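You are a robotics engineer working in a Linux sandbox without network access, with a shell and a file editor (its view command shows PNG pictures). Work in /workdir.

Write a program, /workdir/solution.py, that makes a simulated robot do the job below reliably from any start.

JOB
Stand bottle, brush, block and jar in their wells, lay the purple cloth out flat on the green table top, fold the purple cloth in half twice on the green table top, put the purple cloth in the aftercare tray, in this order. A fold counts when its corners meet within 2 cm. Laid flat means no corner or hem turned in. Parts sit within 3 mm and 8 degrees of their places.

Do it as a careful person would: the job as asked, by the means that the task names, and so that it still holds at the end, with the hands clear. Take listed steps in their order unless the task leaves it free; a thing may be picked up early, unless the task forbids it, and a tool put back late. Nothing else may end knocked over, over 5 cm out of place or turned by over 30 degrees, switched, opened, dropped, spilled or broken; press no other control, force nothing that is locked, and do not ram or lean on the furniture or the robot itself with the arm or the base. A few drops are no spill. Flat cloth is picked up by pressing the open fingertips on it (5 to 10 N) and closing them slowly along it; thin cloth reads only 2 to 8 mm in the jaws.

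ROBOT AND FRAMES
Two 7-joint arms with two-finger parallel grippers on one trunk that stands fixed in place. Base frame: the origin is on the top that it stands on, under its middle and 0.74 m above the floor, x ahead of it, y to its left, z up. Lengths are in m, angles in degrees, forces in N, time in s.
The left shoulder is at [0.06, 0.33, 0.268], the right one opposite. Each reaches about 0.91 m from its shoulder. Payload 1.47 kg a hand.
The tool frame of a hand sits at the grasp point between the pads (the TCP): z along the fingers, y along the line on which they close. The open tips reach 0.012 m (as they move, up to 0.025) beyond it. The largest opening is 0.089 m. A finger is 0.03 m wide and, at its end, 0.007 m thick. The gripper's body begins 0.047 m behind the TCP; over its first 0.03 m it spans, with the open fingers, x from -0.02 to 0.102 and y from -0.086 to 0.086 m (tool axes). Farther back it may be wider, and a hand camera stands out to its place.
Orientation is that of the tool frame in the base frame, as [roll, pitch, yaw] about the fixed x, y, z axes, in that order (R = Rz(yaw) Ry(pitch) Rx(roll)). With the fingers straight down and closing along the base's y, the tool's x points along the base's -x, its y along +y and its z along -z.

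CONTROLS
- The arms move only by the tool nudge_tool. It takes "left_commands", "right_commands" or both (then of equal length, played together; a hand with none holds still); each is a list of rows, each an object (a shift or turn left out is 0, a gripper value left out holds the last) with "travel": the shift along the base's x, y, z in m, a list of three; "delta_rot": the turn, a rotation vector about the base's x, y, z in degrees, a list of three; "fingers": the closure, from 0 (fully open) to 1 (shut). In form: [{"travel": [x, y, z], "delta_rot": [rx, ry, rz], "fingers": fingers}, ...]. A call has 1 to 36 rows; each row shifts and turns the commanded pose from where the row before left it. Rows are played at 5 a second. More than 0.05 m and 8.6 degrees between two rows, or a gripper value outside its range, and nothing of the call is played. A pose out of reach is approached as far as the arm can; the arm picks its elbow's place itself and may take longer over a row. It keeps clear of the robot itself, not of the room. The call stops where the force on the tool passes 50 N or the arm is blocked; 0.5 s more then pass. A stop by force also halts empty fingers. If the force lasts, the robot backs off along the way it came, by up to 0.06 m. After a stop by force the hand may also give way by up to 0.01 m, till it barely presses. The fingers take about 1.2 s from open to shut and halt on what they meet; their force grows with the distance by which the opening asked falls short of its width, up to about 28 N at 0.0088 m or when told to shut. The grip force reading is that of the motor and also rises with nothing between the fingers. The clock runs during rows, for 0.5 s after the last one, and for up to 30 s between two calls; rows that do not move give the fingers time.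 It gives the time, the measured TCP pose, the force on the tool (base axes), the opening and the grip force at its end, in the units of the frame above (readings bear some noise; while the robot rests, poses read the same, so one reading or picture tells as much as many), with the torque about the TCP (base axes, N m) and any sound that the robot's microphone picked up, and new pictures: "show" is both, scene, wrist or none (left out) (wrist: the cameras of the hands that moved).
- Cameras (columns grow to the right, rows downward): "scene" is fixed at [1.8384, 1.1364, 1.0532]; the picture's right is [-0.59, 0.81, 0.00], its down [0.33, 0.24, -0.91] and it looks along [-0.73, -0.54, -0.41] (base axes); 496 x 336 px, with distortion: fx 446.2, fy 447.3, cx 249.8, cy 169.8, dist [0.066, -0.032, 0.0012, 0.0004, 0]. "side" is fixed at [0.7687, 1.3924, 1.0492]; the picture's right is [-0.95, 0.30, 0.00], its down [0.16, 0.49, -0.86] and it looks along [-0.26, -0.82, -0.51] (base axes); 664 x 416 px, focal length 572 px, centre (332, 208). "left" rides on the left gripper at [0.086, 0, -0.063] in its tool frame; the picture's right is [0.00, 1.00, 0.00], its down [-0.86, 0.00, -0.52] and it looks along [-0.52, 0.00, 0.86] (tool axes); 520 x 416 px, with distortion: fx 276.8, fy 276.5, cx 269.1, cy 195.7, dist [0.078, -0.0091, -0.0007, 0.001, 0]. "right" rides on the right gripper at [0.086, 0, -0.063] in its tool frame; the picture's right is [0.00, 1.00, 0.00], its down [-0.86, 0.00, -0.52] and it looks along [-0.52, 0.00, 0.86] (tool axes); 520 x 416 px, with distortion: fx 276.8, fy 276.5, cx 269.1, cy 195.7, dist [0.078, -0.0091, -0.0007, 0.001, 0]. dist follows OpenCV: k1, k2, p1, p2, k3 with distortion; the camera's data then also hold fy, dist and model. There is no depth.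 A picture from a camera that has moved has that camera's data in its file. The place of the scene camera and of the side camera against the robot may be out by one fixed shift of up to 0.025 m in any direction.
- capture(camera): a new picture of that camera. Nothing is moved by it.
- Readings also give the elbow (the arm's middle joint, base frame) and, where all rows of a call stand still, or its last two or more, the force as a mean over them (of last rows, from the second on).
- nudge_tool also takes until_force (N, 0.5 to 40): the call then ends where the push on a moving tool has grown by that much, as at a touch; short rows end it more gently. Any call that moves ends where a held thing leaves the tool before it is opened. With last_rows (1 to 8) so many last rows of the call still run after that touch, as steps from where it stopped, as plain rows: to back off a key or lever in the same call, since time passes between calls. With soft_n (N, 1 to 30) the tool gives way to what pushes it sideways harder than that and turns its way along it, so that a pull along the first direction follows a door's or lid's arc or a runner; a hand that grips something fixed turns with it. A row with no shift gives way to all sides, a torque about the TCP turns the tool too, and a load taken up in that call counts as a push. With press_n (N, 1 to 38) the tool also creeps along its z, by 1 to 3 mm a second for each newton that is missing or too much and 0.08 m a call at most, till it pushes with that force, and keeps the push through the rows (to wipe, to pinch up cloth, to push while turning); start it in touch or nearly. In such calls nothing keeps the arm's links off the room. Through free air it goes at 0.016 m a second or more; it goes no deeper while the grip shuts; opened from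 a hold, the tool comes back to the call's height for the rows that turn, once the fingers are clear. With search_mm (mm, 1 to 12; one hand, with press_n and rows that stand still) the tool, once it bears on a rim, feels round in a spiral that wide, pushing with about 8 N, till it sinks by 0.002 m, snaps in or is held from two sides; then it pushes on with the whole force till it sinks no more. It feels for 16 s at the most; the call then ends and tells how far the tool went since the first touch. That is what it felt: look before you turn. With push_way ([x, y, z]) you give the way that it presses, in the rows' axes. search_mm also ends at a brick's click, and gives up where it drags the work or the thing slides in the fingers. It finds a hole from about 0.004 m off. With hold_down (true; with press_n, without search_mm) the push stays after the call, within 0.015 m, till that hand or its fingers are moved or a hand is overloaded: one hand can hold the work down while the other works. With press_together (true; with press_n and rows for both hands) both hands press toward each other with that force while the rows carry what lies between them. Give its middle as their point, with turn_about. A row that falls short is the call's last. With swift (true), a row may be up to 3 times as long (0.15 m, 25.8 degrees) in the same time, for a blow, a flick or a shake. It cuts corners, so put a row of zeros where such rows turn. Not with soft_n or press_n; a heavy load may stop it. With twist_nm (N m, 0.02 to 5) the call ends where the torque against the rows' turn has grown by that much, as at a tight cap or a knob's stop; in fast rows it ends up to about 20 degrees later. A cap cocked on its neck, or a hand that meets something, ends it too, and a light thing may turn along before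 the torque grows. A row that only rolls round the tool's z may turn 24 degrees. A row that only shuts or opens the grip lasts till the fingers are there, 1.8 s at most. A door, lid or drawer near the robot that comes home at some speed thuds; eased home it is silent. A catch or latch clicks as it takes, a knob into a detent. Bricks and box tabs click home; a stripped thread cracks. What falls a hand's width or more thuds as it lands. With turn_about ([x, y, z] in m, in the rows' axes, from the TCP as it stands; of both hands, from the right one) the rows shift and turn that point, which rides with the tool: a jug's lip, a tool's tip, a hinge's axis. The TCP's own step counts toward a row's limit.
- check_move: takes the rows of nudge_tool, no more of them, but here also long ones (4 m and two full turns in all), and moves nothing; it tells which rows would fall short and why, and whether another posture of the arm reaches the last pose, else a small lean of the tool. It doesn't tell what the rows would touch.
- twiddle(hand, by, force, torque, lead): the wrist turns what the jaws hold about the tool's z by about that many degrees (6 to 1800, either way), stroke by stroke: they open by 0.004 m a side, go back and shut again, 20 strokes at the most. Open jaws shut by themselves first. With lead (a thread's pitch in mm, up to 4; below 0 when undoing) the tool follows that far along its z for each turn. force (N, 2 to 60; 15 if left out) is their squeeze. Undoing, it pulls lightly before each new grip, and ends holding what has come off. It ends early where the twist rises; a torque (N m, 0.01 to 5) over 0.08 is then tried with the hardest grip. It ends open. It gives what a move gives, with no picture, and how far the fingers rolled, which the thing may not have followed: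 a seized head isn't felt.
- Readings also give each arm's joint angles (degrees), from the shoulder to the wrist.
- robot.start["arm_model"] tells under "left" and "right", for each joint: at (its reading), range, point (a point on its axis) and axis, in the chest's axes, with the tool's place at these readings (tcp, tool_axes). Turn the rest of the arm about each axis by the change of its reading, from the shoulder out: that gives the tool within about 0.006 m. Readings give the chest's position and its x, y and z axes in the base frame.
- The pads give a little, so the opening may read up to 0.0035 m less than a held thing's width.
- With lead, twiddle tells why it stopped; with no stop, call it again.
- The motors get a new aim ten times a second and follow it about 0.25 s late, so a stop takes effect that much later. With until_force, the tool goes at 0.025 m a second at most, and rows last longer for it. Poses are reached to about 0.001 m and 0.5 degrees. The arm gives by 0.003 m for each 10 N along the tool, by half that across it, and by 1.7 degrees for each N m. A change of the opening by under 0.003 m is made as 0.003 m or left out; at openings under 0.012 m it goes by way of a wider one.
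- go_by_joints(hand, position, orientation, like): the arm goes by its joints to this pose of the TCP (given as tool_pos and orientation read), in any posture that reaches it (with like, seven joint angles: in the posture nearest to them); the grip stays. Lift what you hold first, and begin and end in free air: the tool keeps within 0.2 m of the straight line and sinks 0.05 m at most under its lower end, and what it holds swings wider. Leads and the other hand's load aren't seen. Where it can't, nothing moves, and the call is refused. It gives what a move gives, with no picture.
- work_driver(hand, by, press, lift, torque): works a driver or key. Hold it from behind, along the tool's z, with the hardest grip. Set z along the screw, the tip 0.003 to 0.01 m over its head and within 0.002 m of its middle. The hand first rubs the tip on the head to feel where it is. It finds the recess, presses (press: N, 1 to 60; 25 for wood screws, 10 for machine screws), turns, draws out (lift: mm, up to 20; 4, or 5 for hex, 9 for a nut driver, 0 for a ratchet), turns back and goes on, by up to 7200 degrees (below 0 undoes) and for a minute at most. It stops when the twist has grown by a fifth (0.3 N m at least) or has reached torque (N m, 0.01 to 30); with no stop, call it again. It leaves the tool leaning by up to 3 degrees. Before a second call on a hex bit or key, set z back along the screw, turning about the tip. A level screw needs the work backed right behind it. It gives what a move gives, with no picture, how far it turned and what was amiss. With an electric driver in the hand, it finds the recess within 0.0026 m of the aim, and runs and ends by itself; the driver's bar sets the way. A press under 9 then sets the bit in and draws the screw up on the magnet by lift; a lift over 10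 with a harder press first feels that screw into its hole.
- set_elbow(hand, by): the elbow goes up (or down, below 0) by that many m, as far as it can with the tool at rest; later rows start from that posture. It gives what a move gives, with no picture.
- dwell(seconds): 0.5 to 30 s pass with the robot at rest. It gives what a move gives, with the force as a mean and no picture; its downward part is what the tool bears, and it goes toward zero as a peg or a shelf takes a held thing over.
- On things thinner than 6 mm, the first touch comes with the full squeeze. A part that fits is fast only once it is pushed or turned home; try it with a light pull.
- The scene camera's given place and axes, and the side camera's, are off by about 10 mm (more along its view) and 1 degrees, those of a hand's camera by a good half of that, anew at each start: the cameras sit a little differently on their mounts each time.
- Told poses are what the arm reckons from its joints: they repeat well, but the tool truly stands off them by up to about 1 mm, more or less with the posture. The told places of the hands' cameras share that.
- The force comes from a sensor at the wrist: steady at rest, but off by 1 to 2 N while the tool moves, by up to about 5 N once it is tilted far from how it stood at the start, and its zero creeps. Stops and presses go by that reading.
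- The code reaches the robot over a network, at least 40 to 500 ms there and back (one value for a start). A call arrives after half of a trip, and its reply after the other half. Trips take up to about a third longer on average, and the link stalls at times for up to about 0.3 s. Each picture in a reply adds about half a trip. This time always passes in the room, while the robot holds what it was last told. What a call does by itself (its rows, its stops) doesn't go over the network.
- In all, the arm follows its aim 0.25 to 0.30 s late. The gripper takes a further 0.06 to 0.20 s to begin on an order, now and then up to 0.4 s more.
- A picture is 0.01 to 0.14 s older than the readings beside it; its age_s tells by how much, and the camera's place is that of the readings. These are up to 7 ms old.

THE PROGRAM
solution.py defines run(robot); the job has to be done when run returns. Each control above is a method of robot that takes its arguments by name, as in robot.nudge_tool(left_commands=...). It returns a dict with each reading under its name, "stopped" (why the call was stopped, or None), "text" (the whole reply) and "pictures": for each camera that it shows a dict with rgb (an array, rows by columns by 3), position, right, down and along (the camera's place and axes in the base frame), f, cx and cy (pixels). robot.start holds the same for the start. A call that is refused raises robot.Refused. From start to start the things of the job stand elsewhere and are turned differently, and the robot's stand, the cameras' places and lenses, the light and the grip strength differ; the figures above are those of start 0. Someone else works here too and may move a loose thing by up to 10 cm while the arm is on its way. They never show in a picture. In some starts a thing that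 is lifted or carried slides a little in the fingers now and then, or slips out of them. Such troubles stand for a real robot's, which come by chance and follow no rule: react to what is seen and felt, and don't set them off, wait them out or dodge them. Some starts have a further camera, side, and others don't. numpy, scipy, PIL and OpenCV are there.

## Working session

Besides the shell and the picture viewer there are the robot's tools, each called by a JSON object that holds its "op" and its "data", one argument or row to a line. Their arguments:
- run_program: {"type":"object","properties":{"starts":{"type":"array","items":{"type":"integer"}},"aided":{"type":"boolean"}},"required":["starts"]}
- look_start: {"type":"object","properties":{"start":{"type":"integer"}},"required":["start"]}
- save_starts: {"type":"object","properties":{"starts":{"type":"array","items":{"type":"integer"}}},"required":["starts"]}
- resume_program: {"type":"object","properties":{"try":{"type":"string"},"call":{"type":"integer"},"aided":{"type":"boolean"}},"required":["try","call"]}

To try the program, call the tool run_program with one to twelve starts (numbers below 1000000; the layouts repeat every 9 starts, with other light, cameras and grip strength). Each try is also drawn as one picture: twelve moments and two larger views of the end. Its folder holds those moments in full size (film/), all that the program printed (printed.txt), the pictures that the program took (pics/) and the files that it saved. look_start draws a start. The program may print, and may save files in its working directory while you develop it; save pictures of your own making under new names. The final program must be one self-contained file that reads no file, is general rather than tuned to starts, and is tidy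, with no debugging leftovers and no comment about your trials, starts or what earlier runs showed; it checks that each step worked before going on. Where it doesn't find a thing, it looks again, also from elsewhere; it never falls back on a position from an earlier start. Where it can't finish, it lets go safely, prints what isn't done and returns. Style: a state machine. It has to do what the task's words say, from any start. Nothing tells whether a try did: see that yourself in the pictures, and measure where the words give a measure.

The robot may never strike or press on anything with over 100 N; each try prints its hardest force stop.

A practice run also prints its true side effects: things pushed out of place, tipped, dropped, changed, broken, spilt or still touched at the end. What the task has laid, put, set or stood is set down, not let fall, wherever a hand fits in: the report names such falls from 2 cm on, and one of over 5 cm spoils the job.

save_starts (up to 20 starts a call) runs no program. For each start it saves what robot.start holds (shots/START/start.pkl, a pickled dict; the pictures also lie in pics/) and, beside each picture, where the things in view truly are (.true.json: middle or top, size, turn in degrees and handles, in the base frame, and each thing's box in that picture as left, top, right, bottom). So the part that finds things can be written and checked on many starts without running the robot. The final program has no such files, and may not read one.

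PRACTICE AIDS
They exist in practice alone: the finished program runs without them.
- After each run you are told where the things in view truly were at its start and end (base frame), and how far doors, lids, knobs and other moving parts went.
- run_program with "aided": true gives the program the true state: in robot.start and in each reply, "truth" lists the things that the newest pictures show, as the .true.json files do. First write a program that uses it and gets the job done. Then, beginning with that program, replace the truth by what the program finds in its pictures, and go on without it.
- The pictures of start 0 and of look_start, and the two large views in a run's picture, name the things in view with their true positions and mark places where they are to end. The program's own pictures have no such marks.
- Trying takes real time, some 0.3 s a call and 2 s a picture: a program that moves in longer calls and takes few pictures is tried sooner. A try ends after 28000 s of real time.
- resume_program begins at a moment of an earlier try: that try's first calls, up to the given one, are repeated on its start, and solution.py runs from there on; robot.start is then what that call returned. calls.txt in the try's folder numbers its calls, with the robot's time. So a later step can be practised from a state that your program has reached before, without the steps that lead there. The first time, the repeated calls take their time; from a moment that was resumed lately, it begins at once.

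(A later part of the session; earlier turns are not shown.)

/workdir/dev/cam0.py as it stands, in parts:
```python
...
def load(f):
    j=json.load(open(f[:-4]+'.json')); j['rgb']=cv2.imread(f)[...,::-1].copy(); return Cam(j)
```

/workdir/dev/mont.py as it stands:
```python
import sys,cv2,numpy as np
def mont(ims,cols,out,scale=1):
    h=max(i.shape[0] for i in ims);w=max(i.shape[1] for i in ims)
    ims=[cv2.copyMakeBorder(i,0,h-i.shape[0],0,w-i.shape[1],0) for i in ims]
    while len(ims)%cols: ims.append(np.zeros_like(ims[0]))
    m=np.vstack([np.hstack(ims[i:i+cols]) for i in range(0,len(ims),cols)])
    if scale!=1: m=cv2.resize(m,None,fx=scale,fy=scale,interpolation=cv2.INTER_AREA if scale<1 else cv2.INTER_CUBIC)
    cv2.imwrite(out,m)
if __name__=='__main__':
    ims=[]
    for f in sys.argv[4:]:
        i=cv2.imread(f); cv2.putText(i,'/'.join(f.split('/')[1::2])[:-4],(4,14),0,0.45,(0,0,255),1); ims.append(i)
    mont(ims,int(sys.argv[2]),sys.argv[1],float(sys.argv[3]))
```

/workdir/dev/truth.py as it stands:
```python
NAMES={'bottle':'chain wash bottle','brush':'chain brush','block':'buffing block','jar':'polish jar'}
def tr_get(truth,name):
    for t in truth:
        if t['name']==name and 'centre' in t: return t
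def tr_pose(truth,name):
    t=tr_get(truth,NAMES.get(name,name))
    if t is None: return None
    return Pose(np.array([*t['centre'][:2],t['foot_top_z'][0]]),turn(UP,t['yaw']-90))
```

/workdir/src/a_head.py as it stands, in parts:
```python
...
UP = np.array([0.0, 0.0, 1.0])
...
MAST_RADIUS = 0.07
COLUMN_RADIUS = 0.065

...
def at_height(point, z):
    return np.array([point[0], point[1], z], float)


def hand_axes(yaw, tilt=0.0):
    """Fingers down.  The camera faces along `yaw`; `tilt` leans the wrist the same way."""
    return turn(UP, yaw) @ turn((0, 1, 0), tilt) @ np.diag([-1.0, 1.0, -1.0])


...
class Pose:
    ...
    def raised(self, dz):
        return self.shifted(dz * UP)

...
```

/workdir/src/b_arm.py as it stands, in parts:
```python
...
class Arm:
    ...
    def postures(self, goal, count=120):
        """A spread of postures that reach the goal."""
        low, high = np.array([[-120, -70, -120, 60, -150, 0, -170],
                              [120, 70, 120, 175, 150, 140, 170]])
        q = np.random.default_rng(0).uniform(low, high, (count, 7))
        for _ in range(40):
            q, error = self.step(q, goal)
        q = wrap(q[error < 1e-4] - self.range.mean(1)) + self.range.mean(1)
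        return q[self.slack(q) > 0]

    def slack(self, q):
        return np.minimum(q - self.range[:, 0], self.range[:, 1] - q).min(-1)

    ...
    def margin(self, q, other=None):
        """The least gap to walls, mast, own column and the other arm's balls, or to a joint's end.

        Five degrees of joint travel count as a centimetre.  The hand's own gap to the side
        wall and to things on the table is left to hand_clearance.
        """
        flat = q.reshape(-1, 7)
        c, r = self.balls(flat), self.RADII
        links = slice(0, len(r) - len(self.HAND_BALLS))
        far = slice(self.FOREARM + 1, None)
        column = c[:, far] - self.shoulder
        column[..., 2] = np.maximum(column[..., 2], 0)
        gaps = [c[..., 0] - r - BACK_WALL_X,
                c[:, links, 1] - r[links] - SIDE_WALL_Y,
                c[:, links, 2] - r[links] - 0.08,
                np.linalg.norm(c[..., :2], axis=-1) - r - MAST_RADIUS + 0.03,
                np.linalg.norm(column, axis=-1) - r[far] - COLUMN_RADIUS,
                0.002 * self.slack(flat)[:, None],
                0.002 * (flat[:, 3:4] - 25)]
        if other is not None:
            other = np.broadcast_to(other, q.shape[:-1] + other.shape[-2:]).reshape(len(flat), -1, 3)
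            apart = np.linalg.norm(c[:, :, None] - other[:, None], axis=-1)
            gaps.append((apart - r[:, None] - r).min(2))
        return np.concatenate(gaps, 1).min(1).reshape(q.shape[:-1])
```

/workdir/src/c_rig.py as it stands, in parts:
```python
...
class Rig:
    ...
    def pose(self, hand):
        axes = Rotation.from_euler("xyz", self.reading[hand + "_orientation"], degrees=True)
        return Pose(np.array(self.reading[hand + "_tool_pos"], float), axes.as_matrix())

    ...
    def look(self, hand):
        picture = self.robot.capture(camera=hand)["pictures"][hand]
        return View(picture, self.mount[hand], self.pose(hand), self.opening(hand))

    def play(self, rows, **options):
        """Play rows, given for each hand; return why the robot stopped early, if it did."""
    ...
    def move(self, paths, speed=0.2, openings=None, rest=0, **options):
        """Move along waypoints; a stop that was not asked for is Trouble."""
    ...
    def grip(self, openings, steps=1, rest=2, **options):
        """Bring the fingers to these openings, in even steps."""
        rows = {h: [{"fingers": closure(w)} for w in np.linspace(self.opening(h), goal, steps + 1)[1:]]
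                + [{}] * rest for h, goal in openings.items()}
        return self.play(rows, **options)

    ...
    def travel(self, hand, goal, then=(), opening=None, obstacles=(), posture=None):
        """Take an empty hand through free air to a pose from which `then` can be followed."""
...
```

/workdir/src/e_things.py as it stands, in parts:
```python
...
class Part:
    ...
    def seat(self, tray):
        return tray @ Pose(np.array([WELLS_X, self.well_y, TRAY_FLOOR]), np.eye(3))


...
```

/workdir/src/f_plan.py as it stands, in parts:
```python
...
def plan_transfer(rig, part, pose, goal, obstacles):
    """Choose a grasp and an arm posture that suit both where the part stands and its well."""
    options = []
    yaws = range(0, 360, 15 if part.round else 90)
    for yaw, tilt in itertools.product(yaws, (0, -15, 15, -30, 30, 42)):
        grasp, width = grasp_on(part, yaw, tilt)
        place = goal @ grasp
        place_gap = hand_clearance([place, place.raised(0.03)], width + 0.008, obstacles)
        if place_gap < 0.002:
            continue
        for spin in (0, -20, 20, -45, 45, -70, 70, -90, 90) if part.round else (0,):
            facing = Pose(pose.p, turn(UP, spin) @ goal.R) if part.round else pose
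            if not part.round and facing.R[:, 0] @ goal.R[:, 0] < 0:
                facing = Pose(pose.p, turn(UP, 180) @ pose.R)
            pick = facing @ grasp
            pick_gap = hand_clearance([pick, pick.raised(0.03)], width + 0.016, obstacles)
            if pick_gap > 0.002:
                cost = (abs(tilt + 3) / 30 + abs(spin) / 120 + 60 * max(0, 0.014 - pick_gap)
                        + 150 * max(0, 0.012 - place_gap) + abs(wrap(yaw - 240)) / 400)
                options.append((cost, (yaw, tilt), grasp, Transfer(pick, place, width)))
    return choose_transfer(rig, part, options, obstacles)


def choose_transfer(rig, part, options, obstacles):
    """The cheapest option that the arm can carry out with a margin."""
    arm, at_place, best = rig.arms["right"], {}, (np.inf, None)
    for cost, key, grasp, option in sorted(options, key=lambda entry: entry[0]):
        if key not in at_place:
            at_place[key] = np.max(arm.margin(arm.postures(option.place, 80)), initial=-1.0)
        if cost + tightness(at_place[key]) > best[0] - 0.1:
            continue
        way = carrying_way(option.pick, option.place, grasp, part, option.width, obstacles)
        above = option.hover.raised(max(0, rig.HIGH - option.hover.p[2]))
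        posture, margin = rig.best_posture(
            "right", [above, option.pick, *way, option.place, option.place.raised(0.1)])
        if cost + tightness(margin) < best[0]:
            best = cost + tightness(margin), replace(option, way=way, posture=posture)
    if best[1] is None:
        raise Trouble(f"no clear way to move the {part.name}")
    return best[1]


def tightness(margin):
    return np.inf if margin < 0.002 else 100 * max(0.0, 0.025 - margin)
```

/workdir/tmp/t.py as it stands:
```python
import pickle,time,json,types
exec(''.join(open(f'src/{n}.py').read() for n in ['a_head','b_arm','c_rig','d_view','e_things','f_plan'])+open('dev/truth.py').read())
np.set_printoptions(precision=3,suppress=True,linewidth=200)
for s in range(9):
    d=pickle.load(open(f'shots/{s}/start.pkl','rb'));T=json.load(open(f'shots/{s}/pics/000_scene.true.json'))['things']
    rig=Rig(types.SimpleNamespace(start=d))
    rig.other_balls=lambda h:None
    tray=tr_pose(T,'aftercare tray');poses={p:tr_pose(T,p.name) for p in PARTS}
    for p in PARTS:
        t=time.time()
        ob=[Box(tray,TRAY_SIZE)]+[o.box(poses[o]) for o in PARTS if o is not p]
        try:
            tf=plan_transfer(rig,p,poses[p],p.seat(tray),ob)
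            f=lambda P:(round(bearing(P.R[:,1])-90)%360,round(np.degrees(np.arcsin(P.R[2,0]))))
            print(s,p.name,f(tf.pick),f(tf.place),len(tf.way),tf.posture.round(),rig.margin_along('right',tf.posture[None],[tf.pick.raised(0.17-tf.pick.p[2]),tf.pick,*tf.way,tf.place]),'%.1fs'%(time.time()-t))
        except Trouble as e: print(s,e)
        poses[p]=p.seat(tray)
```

```bash
cd /workdir; python3 - <<'E'
import re
s=open('src/b_arm.py').read()
s=s.replace("return q[self.slack(q) > 0]","return q[(self.slack(q) > 0) & (q[:, 5] > 10)]")
s=s.replace('''"""A spread of postures that reach the goal."""''','''"""A spread of postures that reach the goal with the wrist bent the usual way."""''')
s=s.replace("""        column = c[:, far] - self.shoulder
        column[..., 2] = np.maximum(column[..., 2], 0)
""","""        own = c[:, far] - self.shoulder
""")
s=s.replace("""                np.linalg.norm(column, axis=-1) - r[far] - COLUMN_RADIUS,
""","""                np.linalg.norm(own, axis=-1) - r[far] - r[0],
                np.linalg.norm(np.where(UP, np.maximum(own, 0), own), axis=-1) - r[far] - COLUMN_RADIUS,
""")
open('src/b_arm.py','w').write(s)
s=open('src/a_head.py').read().replace("COLUMN_RADIUS = 0.065","COLUMN_RADIUS = 0.048");open('src/a_head.py','w').write(s)
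s=open('src/f_plan.py').read()
s=s.replace("""    arm, at_place, best = rig.arms["right"], {}, (np.inf, None)
    for cost, key, grasp, option in sorted(options, key=lambda entry: entry[0]):
        if key not in at_place:
            at_place[key] = np.max(arm.margin(arm.postures(option.place, 80)), initial=-1.0)
        if cost + tightness(at_place[key]) > best[0] - 0.1:
            continue
""","""    arm, known, best = rig.arms["right"], {}, (np.inf, None)

    def margin_at(pose):
        key = (*pose.p.round(3), *pose.R.round(1).ravel())
        if key not in known:
            known[key] = np.max(arm.margin(arm.postures(pose, 60)), initial=-1.0)
        return known[key]

    for cost, grasp, option in sorted(options, key=lambda entry: entry[0]):
        if cost > best[0] - 0.3:
            break
        if any(cost + tightness(margin_at(pose)) > best[0] - 0.3 for pose in (option.place, option.pick)):
            continue
""").replace("options.append((cost, (yaw, tilt), grasp,","options.append((cost, grasp,")
open('src/f_plan.py','w').write(s)
E
OMP_NUM_THREADS=1 python3 tmp/t.py
```

```text
0 bottle (191, -30) (191, -30) 2 [  1. -33.  26. 153.  18.  88.   3.] [0.034] 15.8s
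0 brush (236, -30) (236, -30) 2 [ 54.  -7.  -8. 134.  -6.  83.  -8.] [0.028] 8.2s
0 block (280, 15) (266, 15) 2 [ -45.  -39.   45.  151.   43.   71. -128.] [0.01] 0.3s
0 jar (176, -15) (176, -15) 2 [-95. -28. 101. 115.  30.  78.  -3.] [0.027] 2.8s
1 bottle (179, -30) (179, -30) 2 [ -6. -34.  46. 148.  37.  88.  18.] [0.029] 26.3s
1 brush (104, 42) (59, 42) 2 [ 63.  -5.   6. 136. -22.  86. 154.] [0.021] 24.2s
1 block (241, 30) (269, 30) 2 [ -8. -26.  25. 156.  56.  38. -87.] [0.005] 1.0s
1 jar (224, -30) (224, -30) 2 [ 32.  18. -19. 104. -10.  84. -29.] [0.024] 15.0s
2 bottle (268, -15) (223, -15) 2 [  5. -14.  31. 139.  -5.  62. -51.] [0.023] 1.9s
2 brush (273, -30) (253, -30) 2 [ 58. -18.  -3. 146. -19.  78. -29.] [0.024] 12.1s
2 block (293, 15) (268, 15) 2 [ -42.  -39.   62.  142.   52.   72. -123.] [0.016] 0.7s
2 jar (223, -15) (223, -15) 2 [ 45.  10. -14. 113.  -1.  72. -12.] [0.025] 2.9s
3 bottle (224, 0) (224, 0) 3 [-34. -44.  59. 146.  41.  67. -46.] [0.019] 3.1s
3 brush (254, -30) (254, -30) 2 [ 59. -13.   2. 140.  -6.  82. -11.] [0.027] 11.7s
3 block (251, 0) (269, 0) 2 [ 138.   57. -126.  153.   45.   75.  -91.] [0.013] 0.5s
3 jar (239, -15) (239, -15) 2 [ 40.  11. -15. 112.  -6.  70. -31.] [0.025] 2.8s
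4 bottle (219, -30) (219, -30) 3 [ 55. -15.  -8. 141.   2.  83.   8.] [0.027] 22.9s
4 brush (234, -30) (234, -30) 2 [ 47. -17.  -5. 143.  -7.  83.  -9.] [0.029] 10.2s
4 block (81, 42) (84, 42) 2 [ 46.   3.   3. 127. -21.  88. 156.] [0.024] 1.1s
4 jar (219, -15) (219, -15) 2 [ 43.   6. -16. 119.  -2.  71. -11.] [0.021] 2.4s
5 bottle (195, -15) (195, -15) 2 [  2. -25.  37. 144.  20.  72.  10.] [0.036] 3.6s
5 brush (270, 0) (270, 0) 2 [ -9. -35.  44. 150.  28.  60. -75.] [0.013] 1.6s
5 block (269, 15) (270, 15) 2 [ -55.  -37.   58.  144.   50.   68. -116.] [0.025] 0.3s
5 jar (240, -15) (240, -15) 2 [ 41.  10. -12. 113.  -6.  70. -28.] [0.027] 2.2s
6 bottle (238, -15) (238, -15) 2 [  9. -18.  30. 141.   3.  69. -23.] [0.026] 1.7s
6 brush (253, -30) (253, -30) 2 [ 55.  -8.   1. 135.  -9.  82. -14.] [0.03] 5.8s
6 block (297, 15) (268, 15) 2 [ -41.  -35.   44.  149.   39.   72. -138.] [0.024] 0.2s
6 jar (238, -15) (238, -15) 2 [ 45.   3. -12. 122.  -6.  69. -23.] [0.028] 2.0s
7 bottle (243, -15) (243, -15) 2 [ 13. -37.  14. 157.  -1.  71. -39.] [0.022] 0.3s
7 brush (258, -30) (258, -30) 2 [ 58. -17.  -2. 144. -11.  81. -17.] [0.025] 8.6s
7 block (234, 15) (273, 15) 2 [-11. -37.  42. 155.  43.  48. -55.] [0.02] 0.4s
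7 jar (228, -15) (228, -15) 2 [ 43.  18. -16. 103.  -0.  74. -21.] [0.026] 1.4s
8 bottle (205, -30) (205, -30) 2 [ 20. -33.  12. 155.   9.  87.   1.] [0.027] 16.4s
8 brush (70, 42) (70, 42) 2 [ 48.  -9.  -1. 139. -15.  89. 163.] [0.014] 16.9s
8 no clear way to move the block
8 jar (235, -30) (235, -30) 2 [ 35.  19. -10. 102. -11.  86. -26.] [0.023] 11.0s
```

```bash
cd /workdir; python3 - <<'E'
s=open('src/b_arm.py').read()
s=s.replace("return q[(self.slack(q) > 0) & (q[:, 5] > 10)]","return q[(self.slack(q) > 0) & (np.abs(q[:, 5]) > 10)]")
s=s.replace('''"""A spread of postures that reach the goal with the wrist bent the usual way."""''','''"""A spread of postures that reach the goal, with the wrist bent either way."""''')
s=s.replace("""[[-120, -70, -120, 60, -150, 0, -170],
                              [120, 70, 120, 175, 150, 140, 170]]""","""[[-120, -70, -120, 60, -170, -90, -170],
                              [120, 70, 120, 175, 170, 120, 170]]""")
open('src/b_arm.py','w').write(s)
E
OMP_NUM_THREADS=1 python3 tmp/t.py
cat > dev/build.py <<'E'
import sys,glob
s=''.join(open(f).read() for f in sorted(glob.glob('/workdir/src/*.py')))
for f in sys.argv[1:]: s+='\n\n'+open(f).read()
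open('/workdir/solution.py','w').write(s.rstrip()+'\n')
E
cat > dev/log.py <<'E'
import pickle,time,sys
class Logged:
    def __init__(s,robot):
        s._r=robot;s.start=robot.start;s.Refused=robot.Refused;s.truth=robot.start.get('truth');s.n=0;s.last=robot.start;s.tag=''
    def __getattr__(s,name):
        def call(**k):
            s.n+=1
            try: r=getattr(s._r,name)(**k)
            except s.Refused as e:
                print('  REFUSED',name,e); s.n-=1; raise
            s.truth=r.get('truth') or s.truth
            if 'time_s' in r: s.last=r
            if name=='capture':
                pickle.dump(dict(pic=r['pictures'][k['camera']],cam=k['camera'],truth=s.truth,last={a:b for a,b in s.last.items() if a not in('pictures','text')},tag=s.tag,n=s.n),open('v%03d_%s.pkl'%(s.n,k['camera']),'wb'))
            elif name=='check_move': print('  check',r['text'][:300])
            else:
                hs=[k['hand']] if 'hand' in k else [h for h in HANDS if h+'_commands' in k]
                o={a:b for a,b in k.items() if a not in('left_commands','right_commands','position','orientation','hand','like')}
                print('  #%d %.0fs %s'%(s.n,r['time_s'],name[:5]),o or '',*['%s p%s F%s w%.4f q%s'%(h[0],r[h+'_tool_pos'],r[h+'_force'],r[h+'_grip_width'],[round(x) for x in r[h+'_joint angles']]) for h in hs],('STOP '+r['stopped']) if r['stopped'] else '',r['text'].split('time_s')[0].strip() if not r['stopped'] else '',*[l for l in r['text'].split('\n') if 'sound' in l or 'heard' in l])
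            sys.stdout.flush()
            return r
        return call
E
cat > dev/t_parts.py <<'E'
def run(robot):
    robot=Logged(robot);rig=Rig(robot);T=robot.truth
    tray=tr_pose(T,'aftercare tray');poses={p:tr_pose(T,p.name) for p in PARTS}
    robot.tag='survey'
    rig.travel('left',camera_over((0.33,0.22),0.42,0));rig.look('left')
    for pt,h,yaw,tilt in [((0.33,-0.27),0.42,0,31),((0.32,-0.28),0.33,90,31),((0.30,-0.30),0.30,180,-5),((0.28,-0.32),0.25,250,-10)]:
        rig.travel('right',camera_over(pt,h,yaw,tilt));rig.look('right')
    for p in PARTS:
        ob=[Box(tray,TRAY_SIZE)]+[o.box(poses[o]) for o in PARTS if o is not p]
        tf=plan_transfer(rig,p,poses[p],p.seat(tray),ob)
        print(p.name,tf.posture.round())
        rig.travel('right',tf.hover,[tf.pick,*tf.way,tf.place,tf.place.raised(0.1)],obstacles=ob+[p.box(poses[p])],posture=tf.posture,opening=0.08)
        robot.tag='hover '+p.name;rig.look('right')
        rig.grip({'right':tf.width+0.016})
        rig.move({'right':[tf.pick]},0.1,rest=1)
        rig.grip({'right':tf.width-0.012},3)
        robot.tag='grip '+p.name;rig.look('right')
        rig.move({'right':tf.way[:1]},0.1,rest=1)
        robot.tag='lift '+p.name;rig.look('right')
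        rig.move({'right':tf.way[1:]},0.15,rest=1)
        rig.move({'right':[tf.place.raised(0.028)]},0.1,rest=2)
        robot.tag='above '+p.name;rig.look('right')
        st=rig.move({'right':[tf.place.raised(-0.002)]},0.02,until_force=4)
        if rig.pose('right').p[2]>tf.place.p[2]+0.004:
            rig.play({'right':[{}]*5},press_n=6,search_mm=4,push_way=[0,0,-1]);print(rig.reading['text'][:300])
        print('err',rig.pose('right').p-tf.place.p)
        rig.grip({'right':tf.width+0.008})
        rig.move({'right':[tf.place.raised(0.07)]},0.1,rest=1)
        robot.tag='after '+p.name;rig.look('right')
        print(tr_get(robot.truth,NAMES[p.name]),p.seat(tray).p)
        poses[p]=p.seat(tray)
    robot.tag='end'
    rig.travel('right',camera_over((0.33,-0.27),0.42,0));rig.look('right')
E
python3 dev/build.py dev/log.py dev/truth.py dev/t_parts.py
```

```text
0 bottle (296, -15) (251, -15) 2 [ 77. -16. -11. 148. 163. -59. 141.] [0.023] 7.5s
0 brush (286, -15) (266, -15) 2 [ 20.   4.  36. 127. 164. -60. 139.] [0.022] 1.8s
0 block (280, 0) (266, 0) 2 [ -88.  -30.   83.  128. -146.  -61.   55.] [0.039] 0.1s
0 jar (236, 0) (236, 0) 2 [-112.  -53.   97.  100. -126.  -78.   98.] [0.033] 0.5s
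1 bottle (179, -30) (179, -30) 2 [ -6. -34.  46. 148.  37.  88.  18.] [0.029] 20.3s
1 brush (284, 0) (284, 0) 2 [ -48.  -43.   70.  138. -137.  -68.   71.] [0.017] 3.4s
1 block (241, 0) (269, 0) 2 [ -99.  -48.   93.  110. -130.  -74.   97.] [0.02] 0.3s
1 jar (239, -15) (239, -15) 2 [-129.  -53.  109.   86. -145.  -80.  100.] [0.031] 1.6s
2 bottle (268, -15) (268, -15) 2 [ 20.  18.  23. 110. 161. -66. 145.] [0.029] 2.1s
2 brush (313, -15) (268, -15) 2 [ 75.  -7. -18. 137. 160. -55. 117.] [0.031] 3.6s
2 block (293, 0) (268, 0) 2 [ -82.  -38.   95.  115. -138.  -67.   62.] [0.044] 0.2s
2 jar (238, 0) (238, 0) 2 [-106.  -46.  108.   95. -135.  -74.  115.] [0.043] 0.5s
3 bottle (239, 0) (239, 0) 3 [-34. -45.  59. 146.  42.  68. -62.] [0.02] 2.5s
3 brush (314, -15) (269, -15) 2 [ 89.  -5. -16. 136. 163. -57. 129.] [0.024] 4.5s
3 block (251, 0) (269, 0) 2 [ -82.  -42.   74.  133. -136.  -68.   76.] [0.038] 0.2s
3 jar (239, 0) (239, 0) 2 [-114.  -53.  102.   92. -127.  -79.  103.] [0.032] 0.5s
4 bottle (219, -30) (219, -30) 3 [ 54. -15.  -7. 141.   3.  83.   8.] [0.027] 20.9s
4 brush (284, -15) (264, -15) 2 [ 64.  -6. -12. 137. 165. -59. 137.] [0.02] 2.5s
4 block (261, 0) (264, 0) 2 [ -73.  -40.   79.  130. -137.  -67.   81.] [0.033] 0.1s
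4 jar (234, 0) (234, 0) 2 [-103.  -47.   99.  104. -131.  -74.  109.] [0.042] 0.5s
5 bottle (195, -15) (195, -15) 2 [ -1. -26.  40. 144.  22.  73.   9.] [0.036] 3.3s
5 brush (270, -15) (270, -15) 2 [ 22.  16.  30. 114. 161. -66. 152.] [0.027] 1.0s
5 block (269, 0) (270, 0) 2 [-100.  -40.   92.  117. -136.  -69.   64.] [0.041] 0.1s
5 jar (240, 0) (240, 0) 2 [-109.  -53.  101.   94. -127.  -79.  104.] [0.032] 0.5s
6 bottle (238, -15) (238, -15) 2 [ 12. -17.  27. 141.   2.  68. -22.] [0.027] 1.6s
6 brush (288, -15) (268, -15) 2 [ 25.   6.  37. 126. 164. -61. 144.] [0.022] 1.7s
6 block (297, 0) (268, 0) 2 [ -83.  -28.   83.  128. -148.  -60.   44.] [0.034] 0.1s
6 jar (238, 0) (238, 0) 2 [ -97.  -53.   92.  107. -125.  -78.  102.] [0.033] 0.5s
7 bottle (228, -15) (228, -15) 2 [ 15. -34.  10. 156.  -1.  72. -25.] [0.029] 0.5s
7 brush (318, -15) (273, -15) 2 [ 80.  -9. -15. 140. 160. -55. 120.] [0.031] 3.2s
7 block (234, 15) (273, 15) 2 [-13. -38.  43. 155.  44.  48. -56.] [0.019] 0.6s
7 jar (243, 0) (243, 0) 2 [-118.  -52.  111.   82. -131.  -79.  109.] [0.032] 0.5s
8 bottle (205, -30) (205, -30) 2 [ 27. -33.   7. 155.   7.  87.   4.] [0.027] 10.1s
8 brush (285, -15) (265, -15) 2 [ 60.  -7. -13. 139. 163. -58. 133.] [0.023] 2.2s
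8 block (270, 0) (265, 0) 2 [ -76.  -29.   74.  133. -147.  -60.   67.] [0.036] 0.2s
8 jar (235, 0) (235, 0) 2 [-115.  -48.  104.   97. -132.  -75.  104.] [0.031] 0.6s
```

{"op": "run_program", "data": {
  "starts": [0],
  "aided": true
}}

```text
start 0: the program ran to its end; ended at 168 s after 86 calls; force stops 0; side effects: none; picture: runs/005_start0/film.png
truly, at the start (base frame, m): aftercare tray middle [0.339, -0.394, 0.014], turned 86.0 degrees; chain wash bottle middle [0.187, -0.213, 0.04], turned 103.0 degrees; chain brush middle [0.267, -0.153, 0.038], turned 98.0 degrees; buffing block middle [0.357, -0.254, 0.03], turned 100.0 degrees; polish jar middle [0.466, -0.193, 0.021], turned 91.0 degrees; purple cloth middle [0.341, 0.232, 0.013], its own corners [[0.457, 0.168, 0.001], [0.467, 0.328, 0.003], [0.196, 0.3, 0.001], [0.206, 0.143, 0.007]], 62% lying open; green table top top [0.185, -0.072, 0.0], turned -90.0 degrees; aftercare tray top [0.371, -0.396, 0.004], turned -94.0 degrees; wooden tray middle [0.228, 0.145, 0.009], turned 85.0 degrees
truly, at the end (base frame, m): aftercare tray middle [0.338, -0.395, 0.014], turned 85.0 degrees; chain wash bottle middle [0.241, -0.455, 0.044], turned 57.0 degrees; chain brush middle [0.245, -0.412, 0.042], turned 78.0 degrees; buffing block middle [0.247, -0.375, 0.034], turned 86.0 degrees; polish jar middle [0.252, -0.327, 0.025], turned 91.0 degrees; purple cloth middle [0.341, 0.232, 0.013], its own corners [[0.457, 0.168, 0.001], [0.467, 0.328, 0.003], [0.196, 0.3, 0.001], [0.206, 0.143, 0.007]], 62% lying open; green table top top [0.185, -0.072, 0.0], turned -90.0 degrees; aftercare tray top [0.37, -0.398, 0.004], turned -95.0 degrees; wooden tray middle [0.228, 0.145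, 0.009], turned 85.0 degrees; battery pack middle [0.27, 0.468, 0.025], turned 90.0 degrees; red lead middle [0.385, 0.538, 0.003]
,
err [-1.18089403e-03  1.47244834e-04  7.72106558e-05]
  #64 131s nudge  r p[0.2474, -0.3752, 0.0595] F[-0.1, -0.2, -0.1] w0.0380 q[-96, -19, 69, 157, -148, -35, 39]  
  #65 133s nudge  r p[0.2486, -0.3755, 0.1297] F[-0.2, -0.1, -0.3] w0.0380 q[-84, -32, 52, 153, -149, -52, 37]  
{'name': 'buffing block', 'centre': [0.247, -0.375, 0.034], 'size': [0.016, 0.03, 0.06], 'yaw': 86.0, 'tilt': 0, 'foot_top_z': [0.004, 0.064]} [ 0.24858089 -0.37534724  0.004     ]
jar [-112.  -53.   97.  100. -126.  -78.   98.]
  #67 137s nudge  r p[0.4663, -0.193, 0.1161] F[0.0, 0.0, 0.0] w0.0800 q[-113, -56, 100, 104, -121, -73, 95]  
  #69 138s nudge  r p[0.4662, -0.193, 0.1162] F[0.2, -0.2, 0.0] w0.0568 q[-113, -56, 100, 105, -121, -73, 95]  
  #70 140s nudge  r p[0.4659, -0.1929, 0.0511] F[-0.1, 0.1, -0.1] w0.0568 q[-115, -60, 107, 108, -116, -67, 91]  
  #71 143s nudge  r p[0.4659, -0.1929, 0.0512] F[-0.2, -0.2, -0.1] w0.0407 q[-115, -60, 107, 108, -116, -67, 91]  
  #73 145s nudge  r p[0.466, -0.1928, 0.0912] F[-0.1, -0.1, -1.0] w0.0407 q[-113, -58, 103, 106, -119, -71, 93]  
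  #75 148s nudge  r p[0.2524, -0.326, 0.0911] F[0.1, -0.2, -0.8] w0.0407 q[-85, -40, 64, 159, -133, -52, 64]  
  #76 149s nudge  r p[0.2526, -0.3259, 0.0831] F[0.0, -0.2, -0.8] w0.0407 q[-86, -38, 66, 159, -132, -50, 63]  
  #78 152s nudge {'until_force': 4} r p[0.2525, -0.3265, 0.0551] F[-0.1, -0.3, 0.4] w0.0407 q[-91, -34, 73, 161, -129, -42, 61] STOP stopped in row 10 (right hand): the force on the tool changed by as much as was asked; the commanded pose now lies on the row's line, as far along as the tool got 
err [ 4.87087464e-04 -2.32906439e-04  1.74468693e-05]
  #79 154s nudge  r p[0.2525, -0.3265, 0.0551] F[-0.2, -0.3, 0.0] w0.0492 q[-91, -34, 73, 161, -129, -42, 61]  
  #80 156s nudge  r p[0.2521, -0.3263, 0.1249] F[-0.2, 0.0, -0.3] w0.0492 q[-82, -43, 58, 156, -137, -59, 66]  
{'name': 'polish jar', 'centre': [0.252, -0.327, 0.025], 'size': [0.041, 0.041, 0.042], 'yaw': 91.0, 'tilt': 0, 'foot_top_z': [0.004, 0.046]} [ 0.25201291 -0.32626709  0.004     ]
  #82 158s nudge  r p[0.2519, -0.326, 0.1701] F[0.0, -0.2, -0.2] w0.0492 q[-80, -47, 51, 152, -142, -68, 68]  
  #83 160s go_by  r p[0.3598, -0.2476, 0.2497] F[-0.4, -0.4, 0.0] w0.0492 q[-88, -42, 70, 120, -140, -80, 148]  
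  #84 167s go_by  r p[0.3704, -0.2699, 0.3214] F[0.0, -0.3, -0.3] w0.0492 q[-88, -39, 71, 105, 24, 119, 155]  
  #85 168s nudge  r p[0.3696, -0.2704, 0.3222] F[0.0, -0.1, 0.0] w0.0492 q[-87, -39, 71, 105, 24, 119, 155]
```

```bash
cd /workdir; d=$(ls -d runs/* | tail -1); cat $d/printed.txt | cut -c1-330
```

```text
  #1 2s go_by  l p[0.3704, 0.2202, 0.3221] F[-0.2, 0.1, 0.0] w0.0888 q[91, -13, -70, 105, 0, 108, -156]  
  #2 3s nudge  l p[0.3695, 0.2196, 0.3213] F[0.0, 0.2, 0.1] w0.0888 q[90, -13, -70, 106, 0, 108, -155]  
  #4 5s go_by  r p[0.3701, -0.27, 0.3214] F[0.0, 0.1, -0.1] w0.0888 q[-88, -40, 71, 105, 24, 119, 155]  
  #5 6s nudge  r p[0.37, -0.2702, 0.3214] F[0.0, -0.2, 0.2] w0.0888 q[-88, -40, 71, 105, 24, 119, 155]  
  #7 9s go_by  r p[0.3196, -0.2396, 0.2316] F[0.0, -0.1, 0.4] w0.0888 q[8, -28, 28, 142, -14, 80, 125]  
  #8 10s nudge  r p[0.3197, -0.2397, 0.2317] F[-0.2, -0.3, 0.4] w0.0888 q[8, -28, 28, 142, -14, 80, 125]  
  #10 14s nudge  r p[0.4278, -0.2996, 0.2446] F[-0.1, 0.0, 0.2] w0.0888 q[20, -16, -14, 130, -3, 72, 8]  
  #12 17s nudge  r p[0.3225, -0.2046, 0.2027] F[0.1, -0.1, 0.2] w0.0888 q[38, -28, -7, 146, -10, 70, -34]  
bottle [ 77. -16. -11. 148. 163. -59. 141.]
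  #14 31s go_by  r p[0.185, -0.2091, 0.1702] F[-0.2, 0.1, 0.2] w0.0888 q[73, -16, -7, 148, 164, -59, 140]  
  #15 32s nudge  r p[0.185, -0.209, 0.1232] F[-0.3, -0.2, 0.0] w0.0800 q[72, -10, -6, 151, 164, -50, 141]  
  #17 34s nudge  r p[0.185, -0.209, 0.1232] F[-0.1, -0.2, -0.1] w0.0460 q[72, -10, -7, 151, 164, -50, 141]  
  #18 36s nudge  r p[0.1848, -0.2094, 0.0586] F[-0.2, 0.0, 0.3] w0.0460 q[72, 2, -5, 154, 161, -36, 147]  
  #19 39s nudge  r p[0.1848, -0.2094, 0.0587] F[-0.1, -0.1, 0.6] w0.0299 q[72, 1, -5, 154, 161, -36, 147]  
  #21 41s nudge  r p[0.1849, -0.209, 0.098] F[-0.4, 0.0, -0.4] w0.0299 q[71, -6, -5, 152, 163, -44, 143]  
  #23 44s nudge  r p[0.2434, -0.4513, 0.0982] F[0.1, 0.0, -0.2] w0.0299 q[39, -9, -46, 152, 148, -42, 128]  
  #24 45s nudge  r p[0.2435, -0.4511, 0.0904] F[-0.3, 0.1, -0.2] w0.0299 q[39, -7, -46, 152, 149, -40, 128]  
  #26 47s nudge {'until_force': 4} r p[0.2435, -0.4511, 0.083] F[-0.1, -0.1, -0.4] w0.0299 q[39, -5, -46, 152, 150, -38, 127] STOP stopped in row 5 (right hand): the force on the tool changed by as much as was asked; the commanded pose now lies on the row's line, as far along as the tool got 
  #27 66s nudge {'press_n': 6, 'search_mm': 4, 'push_way': [0, 0, -1]} r p[0.2438, -0.4518, 0.0628] F[1.5, -0.6, 4.4] w0.0299 q[37, 1, -46, 152, 154, -32, 124]  
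time_s: 66.2
left_tool_pos: [0.3695, 0.2196, 0.3213]
left_orientation: [180.0, -31.0, -179.8]
left_force: [-0.1, -0.1, 0.2]
left_mean force: [-0.24, -0.07, 0.13]
left_moment: [-0.03, -0.08, -0.02]
left_grip_width: 0.0888
left_grip_force: 0.1
left_joint angles: [90.4, -12.8, -69.6, 105.5, 0.4, 107.7,
err [-0.00059816 -0.0008661   0.00032711]
  #28 68s nudge  r p[0.2436, -0.4516, 0.0628] F[0.0, -0.3, 0.1] w0.0389 q[36, 1, -46, 152, 154, -33, 123]  
  #29 70s nudge  r p[0.2433, -0.4507, 0.1304] F[0.0, -0.4, 0.0] w0.0389 q[35, -15, -41, 150, 148, -50, 127]  
{'name': 'chain wash bottle', 'centre': [0.242, -0.455, 0.044], 'size': [0.03, 0.03, 0.079], 'yaw': 56.0, 'tilt': 0, 'foot_top_z': [0.004, 0.083]} [ 0.24301433 -0.45495286  0.004     ]
brush [ 20.   4.  36. 127. 164. -60. 139.]
  #31 74s nudge  r p[0.2434, -0.4503, 0.1687] F[0.4, -0.5, 0.0] w0.0389 q[34, -21, -38, 147, 148, -58, 126]  
  #32 76s go_by  r p[0.2657, -0.1487, 0.1698] F[-0.1, -0.7, -0.1] w0.0389 q[21, 4, 35, 127, 164, -60, 139]  
  #33 78s nudge  r p[0.2659, -0.1493, 0.1286] F[-0.3, -0.1, 0.3] w0.0805 q[23, 9, 34, 130, 160, -54, 144]  
  #35 80s nudge  r p[0.266, -0.1493, 0.1286] F[-0.1, -0.3, 0.0] w0.0375 q[23, 9, 34, 130, 160, -54, 145]  
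  #36 82s nudge  r p[0.2657, -0.1488, 0.064] F[-0.1, -0.3, 0.1] w0.0375 q[28, 18, 32, 133, 151, -46, 156]  
  #37 84s nudge  r p[0.2657, -0.1488, 0.0641] F[0.2, -0.1, 0.3] w0.0212 q[28, 18, 32, 133, 151, -46, 156]  
  #39 86s nudge  r p[0.2653, -0.1489, 0.1041] F[-0.1, 0.0, -0.3] w0.0212 q[24, 12, 34, 131, 157, -51, 149]  
  #41 89s nudge  r p[0.2458, -0.4086, 0.1041] F[-0.1, -0.5, -0.1] w0.0212 q[-3, -11, 5, 155, 158, -40, 114]  
  #42 91s nudge  r p[0.246, -0.4088, 0.0964] F[0.0, -0.1, 0.1] w0.0212 q[-3, -10, 5, 155, 157, -38, 115]  
  #44 94s nudge {'until_force': 4} r p[0.2462, -0.4086, 0.0681] F[-0.2, -0.3, 0.8] w0.0212 q[-3, -4, 7, 157, 153, -33, 122] STOP stopped in row 10 (right hand): the force on the tool changed by as much as was asked; the commanded pose now lies on the row's line, as far along as the tool got 
err [-8.01130454e-05 -3.50054199e-04  3.79216084e-04]
  #45 95s nudge  r p[0.2463, -0.4086, 0.068] F[-0.3, -0.4, 0.1] w0.0297 q[-3, -4, 7, 157, 153, -33, 122]  
  #46 97s nudge  r p[0.2462, -0.4077, 0.1376] F[0.0, -0.5, -0.1] w0.0297 q[-2, -16, 3, 152, 160, -46, 109]  
{'name': 'chain brush', 'centre': [0.246, -0.413, 0.042], 'size': [0.022, 0.022, 0.076], 'yaw': 78.0, 'tilt': 0, 'foot_top_z': [0.004, 0.08]} [ 0.24597898 -0.41255638  0.004     ]
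block [ -88.  -30.   83.  128. -146.  -61.   55.]
  #48 98s nudge  r p[0.2459, -0.4083, 0.1696] F[0.2, -0.2, -0.4] w0.0297 q[-2, -20, 2, 149, 162, -53, 105]  
  #49 102s go_by  r p[0.3603, -0.2477, 0.2505] F[0.0, -1.0, 0.2] w0.0297 q[-74, 19, 104, 116, 160, -69, 39]  
  #50 108s go_by  r p[0.3574, -0.2542, 0.1704] F[0.4, 0.0, -0.1] w0.0297 q[-88, -32, 82, 128, -144, -62, 54]  
  #51 110s nudge  r p[0.3566, -0.2537, 0.1197] F[-0.1, -0.5, -0.3] w0.0796 q[-95, -32, 91, 132, -139, -55, 50]  
  #53 112s nudge  r p[0.3567, -0.2537, 0.1199] F[-0.1, -0.4, -0.3] w0.0455 q[-95, -32, 91, 132, -140, -55, 50]  
  #54 114s nudge  r p[0.3568, -0.2538, 0.0555] F[-0.3, -0.3, -0.4] w0.0455 q[-106, -34, 105, 136, -132, -46, 43]  
  #55 116s nudge  r p[0.3568, -0.2538, 0.0556] F[-0.4, -0.1, -0.1] w0.0299 q[-106, -34, 105, 136, -132, -46, 43]  
  #57 118s nudge  r p[0.3568, -0.2541, 0.0953] F[0.0, -0.5, -0.3] w0.0299 q[-99, -33, 96, 134, -136, -52, 48]  
  #59 121s nudge  r p[0.2481, -0.3749, 0.0947] F[0.1, -0.1, 0.0] w0.0299 q[-87, -26, 58, 156, -147, -44, 37]  
  #60 122s nudge  r p[0.2484, -0.3749, 0.0875] F[-0.2, -0.1, 0.1] w0.0299 q[-88, -25, 60, 156, -147, -42, 38]  
  #62 124s nudge {'until_force': 4} r p[0.2481, -0.3745, 0.0814] F[-0.4, -0.1, 1.0] w0.0299 q[-89, -24, 61, 156, -147, -40, 38] STOP stopped in row 4 (right hand): the force on the tool changed by as much as was asked; the commanded pose now lies on the row's line, as far along as the tool got 
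  #63 130s nudge {'press_n': 6, 'search_mm': 4, 'push_way': [0, 0, -1]} r p[0.2474, -0.3752, 0.0595] F[-0.1, -0.1, 0.7] w0.0299 q[-96, -19, 69, 157, -148, -35, 39] STOP stopped in row 5 (right hand): it sank and bears again, or is held from two sides; the commanded pose is now the measured one 
time_s: 129.6
left_tool_pos: [0.3695, 0.2195, 0.3213]
left_orientation: [180.0, -31.0, -179.8]
left_force: [-0.3, 0.1, 0.1]
left_mean force: [-0.37, -0.05, 0.28]
left_moment: [-0.04, -0.11, -0.02]
left_grip_width: 0.0888
left_grip_force: 0.0
left_joint angles: [90.4, -12.8, -69.6, 105.5, 0.4, 107.7,
err [-1.18089403e-03  1.47244834e-04  7.72106558e-05]
  #64 131s nudge  r p[0.2474, -0.3752, 0.0595] F[-0.1, -0.2, -0.1] w0.0380 q[-96, -19, 69, 157, -148, -35, 39]  
  #65 133s nudge  r p[0.2486, -0.3755, 0.1297] F[-0.2, -0.1, -0.3] w0.0380 q[-84, -32, 52, 153, -149, -52, 37]  
{'name': 'buffing block', 'centre': [0.247, -0.375, 0.034], 'size': [0.016, 0.03, 0.06], 'yaw': 86.0, 'tilt': 0, 'foot_top_z': [0.004, 0.064]} [ 0.24858089 -0.37534724  0.004     ]
jar [-112.  -53.   97.  100. -126.  -78.   98.]
  #67 137s nudge  r p[0.4663, -0.193, 0.1161] F[0.0, 0.0, 0.0] w0.0800 q[-113, -56, 100, 104, -121, -73, 95]  
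  #69 138s nudge  r p[0.4662, -0.193, 0.1162] F[0.2, -0.2, 0.0] w0.0568 q[-113, -56, 100, 105, -121, -73, 95]  
  #70 140s nudge  r p[0.4659, -0.1929, 0.0511] F[-0.1, 0.1, -0.1] w0.0568 q[-115, -60, 107, 108, -116, -67, 91]  
  #71 143s nudge  r p[0.4659, -0.1929, 0.0512] F[-0.2, -0.2, -0.1] w0.0407 q[-115, -60, 107, 108, -116, -67, 91]  
  #73 145s nudge  r p[0.466, -0.1928, 0.0912] F[-0.1, -0.1, -1.0] w0.0407 q[-113, -58, 103, 106, -119, -71, 93]  
  #75 148s nudge  r p[0.2524, -0.326, 0.0911] F[0.1, -0.2, -0.8] w0.0407 q[-85, -40, 64, 159, -133, -52, 64]  
  #76 149s nudge  r p[0.2526, -0.3259, 0.0831] F[0.0, -0.2, -0.8] w0.0407 q[-86, -38, 66, 159, -132, -50, 63]  
  #78 152s nudge {'until_force': 4} r p[0.2525, -0.3265, 0.0551] F[-0.1, -0.3, 0.4] w0.0407 q[-91, -34, 73, 161, -129, -42, 61] STOP stopped in row 10 (right hand): the force on the tool changed by as much as was asked; the commanded pose now lies on the row's line, as far along as the tool got 
err [ 4.87087464e-04 -2.32906439e-04  1.74468693e-05]
  #79 154s nudge  r p[0.2525, -0.3265, 0.0551] F[-0.2, -0.3, 0.0] w0.0492 q[-91, -34, 73, 161, -129, -42, 61]  
  #80 156s nudge  r p[0.2521, -0.3263, 0.1249] F[-0.2, 0.0, -0.3] w0.0492 q[-82, -43, 58, 156, -137, -59, 66]  
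{'name': 'polish jar', 'centre': [0.252, -0.327, 0.025], 'size': [0.041, 0.041, 0.042], 'yaw': 91.0, 'tilt': 0, 'foot_top_z': [0.004, 0.046]} [ 0.25201291 -0.32626709  0.004     ]
  #82 158s nudge  r p[0.2519, -0.326, 0.1701] F[0.0, -0.2, -0.2] w0.0492 q[-80, -47, 51, 152, -142, -68, 68]  
  #83 160s go_by  r p[0.3598, -0.2476, 0.2497] F[-0.4, -0.4, 0.0] w0.0492 q[-88, -42, 70, 120, -140, -80, 148]  
  #84 167s go_by  r p[0.3704, -0.2699, 0.3214] F[0.0, -0.3, -0.3] w0.0492 q[-88, -39, 71, 105, 24, 119, 155]  
  #85 168s nudge  r p[0.3696, -0.2704, 0.3222] F[0.0, -0.1, 0.0] w0.0492 q[-87, -39, 71, 105, 24, 119, 155]  
```

```bash
cd /workdir; cat > dev/log.py <<'E'
import pickle,time,sys
LOG=open('log.txt','w')
def log(*a):
    print(*a,file=LOG);LOG.flush()
class Logged:
    def __init__(s,robot):
        s._r=robot;s.start=dict(robot.start);s.Refused=robot.Refused;s.truth=robot.start.get('truth');s.n=0;s.last=robot.start;s.tag=''
        if 'arm_model' not in s.start:
            s.start['arm_model']=pickle.load(open('/workdir/shots/0/start.pkl','rb'))['arm_model']
    def __getattr__(s,name):
        def call(**k):
            s.n+=1
            try: r=getattr(s._r,name)(**k)
            except s.Refused as e:
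                log('  REFUSED',name,e); raise
            s.truth=r.get('truth') or s.truth
            if 'time_s' in r: s.last=r
            if name=='capture':
                pickle.dump(dict(pic=r['pictures'][k['camera']],cam=k['camera'],truth=s.truth,last={a:b for a,b in s.last.items() if a not in('pictures','text')},tag=s.tag,n=s.n),open('v%03d_%s.pkl'%(s.n,k['camera']),'wb'))
                log('  #%d capture'%s.n,k['camera'],s.tag)
            elif name=='check_move': log('  check',r['text'][:300])
            else:
                hs=[k['hand']] if 'hand' in k else [h for h in HANDS if h+'_commands' in k]
                o={a:b for a,b in k.items() if a not in('left_commands','right_commands','position','orientation','hand','like')}
                log('  #%d %.0fs %s'%(s.n,r['time_s'],name[:5]),o or '',*['%s p%s F%s w%.4f q%s'%(h[0],r[h+'_tool_pos'],r[h+'_force'],r[h+'_grip_width'],[round(x) for x in r[h+'_joint angles']]) for h in hs],('STOP '+r['stopped'].split(';')[0]) if r['stopped'] else '',r['text'].split('time_s')[0].strip() if not r['stopped'] else '',*[l for l in r['text'].split('\n') if 'sound' in l or 'heard' in l])
            return r
        return call
E
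cat > dev/sheet.py <<'E'
import sys,glob,pickle,cv2,numpy as np,os
sys.path.insert(0,'/workdir/dev')
from mont import mont
# usage: sheet.py run cols scale [filter...]
runs=sorted(glob.glob('/workdir/runs/*'))
d=runs[-1] if sys.argv[1]=='last' else glob.glob('/workdir/runs/%s*'%sys.argv[1])[0]
if os.path.exists('/workdir/tmp/a.png'): os.remove('/workdir/tmp/a.png')
ims=[]
for f in sorted(glob.glob(d+'/v*.pkl')):
    v=pickle.load(open(f,'rb'));name='%d %s %s'%(v['n'],v['cam'],v['tag'])
    if sys.argv[4:] and not any((v['n']==int(k)) if k.isdigit() else (int(k.split('-')[0])<=v['n']<=int(k.split('-')[1])) if '-' in k else k in name for k in sys.argv[4:]): continue
    im=np.ascontiguousarray(v['pic']['rgb'][...,::-1])[:416,:520].copy();cv2.putText(im,name,(4,18),0,0.6,(0,0,255),2);ims.append(im)
mont(ims,int(sys.argv[2]),'/workdir/tmp/a.png',float(sys.argv[3]))
E
cat > dev/clothlib.py <<'E'
def cl(robot):
    t=tr_get(robot.truth,'purple cloth')
    return np.array(t['own_corners'])
def show(robot,rig,tag,*hands):
    robot.tag=tag
    for h in hands:
        if h in HANDS: rig.look(h)
        else: robot.capture(camera=h)
    t=tr_get(robot.truth,'purple cloth')
    log('CLOTH',tag,{k:v for k,v in t.items() if k not in('name','corners','box')} if t else None)
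E
cat > dev/t_c1.py <<'E'
def run(robot):
    robot=Logged(robot);rig=Rig(robot)
    show(robot,rig,'start','left')
    C=cl(robot)
    rig.travel('right',camera_over((0.45,0.29),0.16,90,-15),opening=0.088)
    g=Pose(at_height(C[1]+(-0.022,-0.018,0),0.03),hand_axes(90,0))
    rig.travel('left',g.raised(0.03),[g],opening=0.036)
    show(robot,rig,'hover','left','right')
    rig.move({'left':[g.raised(-0.01)]},0.02,until_force=3)
    rig.play({'left':[{}]*4},press_n=7)
    show(robot,rig,'pressed','left','right')
    rig.grip({'left':0},10,press_n=7)
    show(robot,rig,'closed','left','right')
    rig.move({'left':[rig.aim['left'].raised(0.05)]},0.05,rest=2)
    show(robot,rig,'lifted','left','right')
    rig.move({'left':[rig.aim['left'].raised(-0.046)]},0.05,rest=2)
    rig.grip({'left':0.036},4)
    show(robot,rig,'opened','right')
    rig.move({'left':[rig.aim['left'].raised(0.05)]},0.05,rest=2)
    show(robot,rig,'away','left','right')
E
python3 dev/build.py dev/log.py dev/truth.py dev/clothlib.py dev/t_c1.py
```

```text
(no output)
```

{"op": "resume_program", "data": {
  "try": "005_start0",
  "call": 85,
  "aided": true
}}

```text
start 0: the program crashed; ended at 168 s after 1 calls; force stops 0; side effects: none; picture: runs/006_start0/film.png
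truly, at the start (base frame, m): aftercare tray middle [0.339, -0.394, 0.014], turned 86.0 degrees; chain wash bottle middle [0.187, -0.213, 0.04], turned 103.0 degrees; chain brush middle [0.267, -0.153, 0.038], turned 98.0 degrees; buffing block middle [0.357, -0.254, 0.03], turned 100.0 degrees; polish jar middle [0.466, -0.193, 0.021], turned 91.0 degrees; purple cloth middle [0.341, 0.232, 0.013], its own corners [[0.457, 0.168, 0.001], [0.467, 0.328, 0.003], [0.196, 0.3, 0.001], [0.206, 0.143, 0.007]], 62% lying open; green table top top [0.185, -0.072, 0.0], turned -90.0 degrees; aftercare tray top [0.371, -0.396, 0.004], turned -94.0 degrees; wooden tray middle [0.228, 0.145, 0.009], turned 85.0 degrees
truly, at the end (base frame, m): aftercare tray middle [0.338, -0.395, 0.014], turned 85.0 degrees; chain wash bottle middle [0.241, -0.455, 0.044], turned 57.0 degrees; chain brush middle [0.245, -0.412, 0.042], turned 78.0 degrees; buffing block middle [0.247, -0.375, 0.034], turned 86.0 degrees; polish jar middle [0.252, -0.327, 0.025], turned 91.0 degrees; purple cloth middle [0.341, 0.232, 0.013], its own corners [[0.457, 0.168, 0.001], [0.467, 0.328, 0.003], [0.196, 0.3, 0.001], [0.206, 0.143, 0.007]], 62% lying open; green table top top [0.185, -0.072, 0.0], turned -90.0 degrees; aftercare tray top [0.37, -0.398, 0.004], turned -95.0 degrees; wooden tray middle [0.228, 0.145, 0.009], turned 85.0 degrees; battery pack middle [0.27, 0.468, 0.025], turned 90.0 degrees; red lead middle [0.385, 0.538, 0.003]
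Traceback (most recent call last):
  File "solution.py", line 675, in run
    rig.travel('right',camera_over((0.45,0.29),0.16,90,-15),opening=0.088)
    ~~~~~~~~~~^^^^^^^^^^^^^^^^^^^^^^^^^^^^^^^^^^^^^^^^^^^^^^^^^^^^^^^^^^^^
  File "solution.py", line 387, in travel
    raise Trouble(f"the {hand} arm has no clear posture there")
<run_path>.Trouble: the right arm has no clear posture there
```

```bash
cd /workdir; d=$(ls -d runs/* | tail -1); cat $d/log.txt | cut -c1-300; python3 dev/sheet.py last 4 0.9
```

```text
  #1 capture left start
CLOTH start {'centre': [0.341, 0.232, 0.013], 'top_z': 0.038, 'own_corners': [[0.457, 0.168, 0.001], [0.467, 0.328, 0.003], [0.196, 0.3, 0.001], [0.206, 0.143, 0.007]], 'lies_open': 0.62}
```

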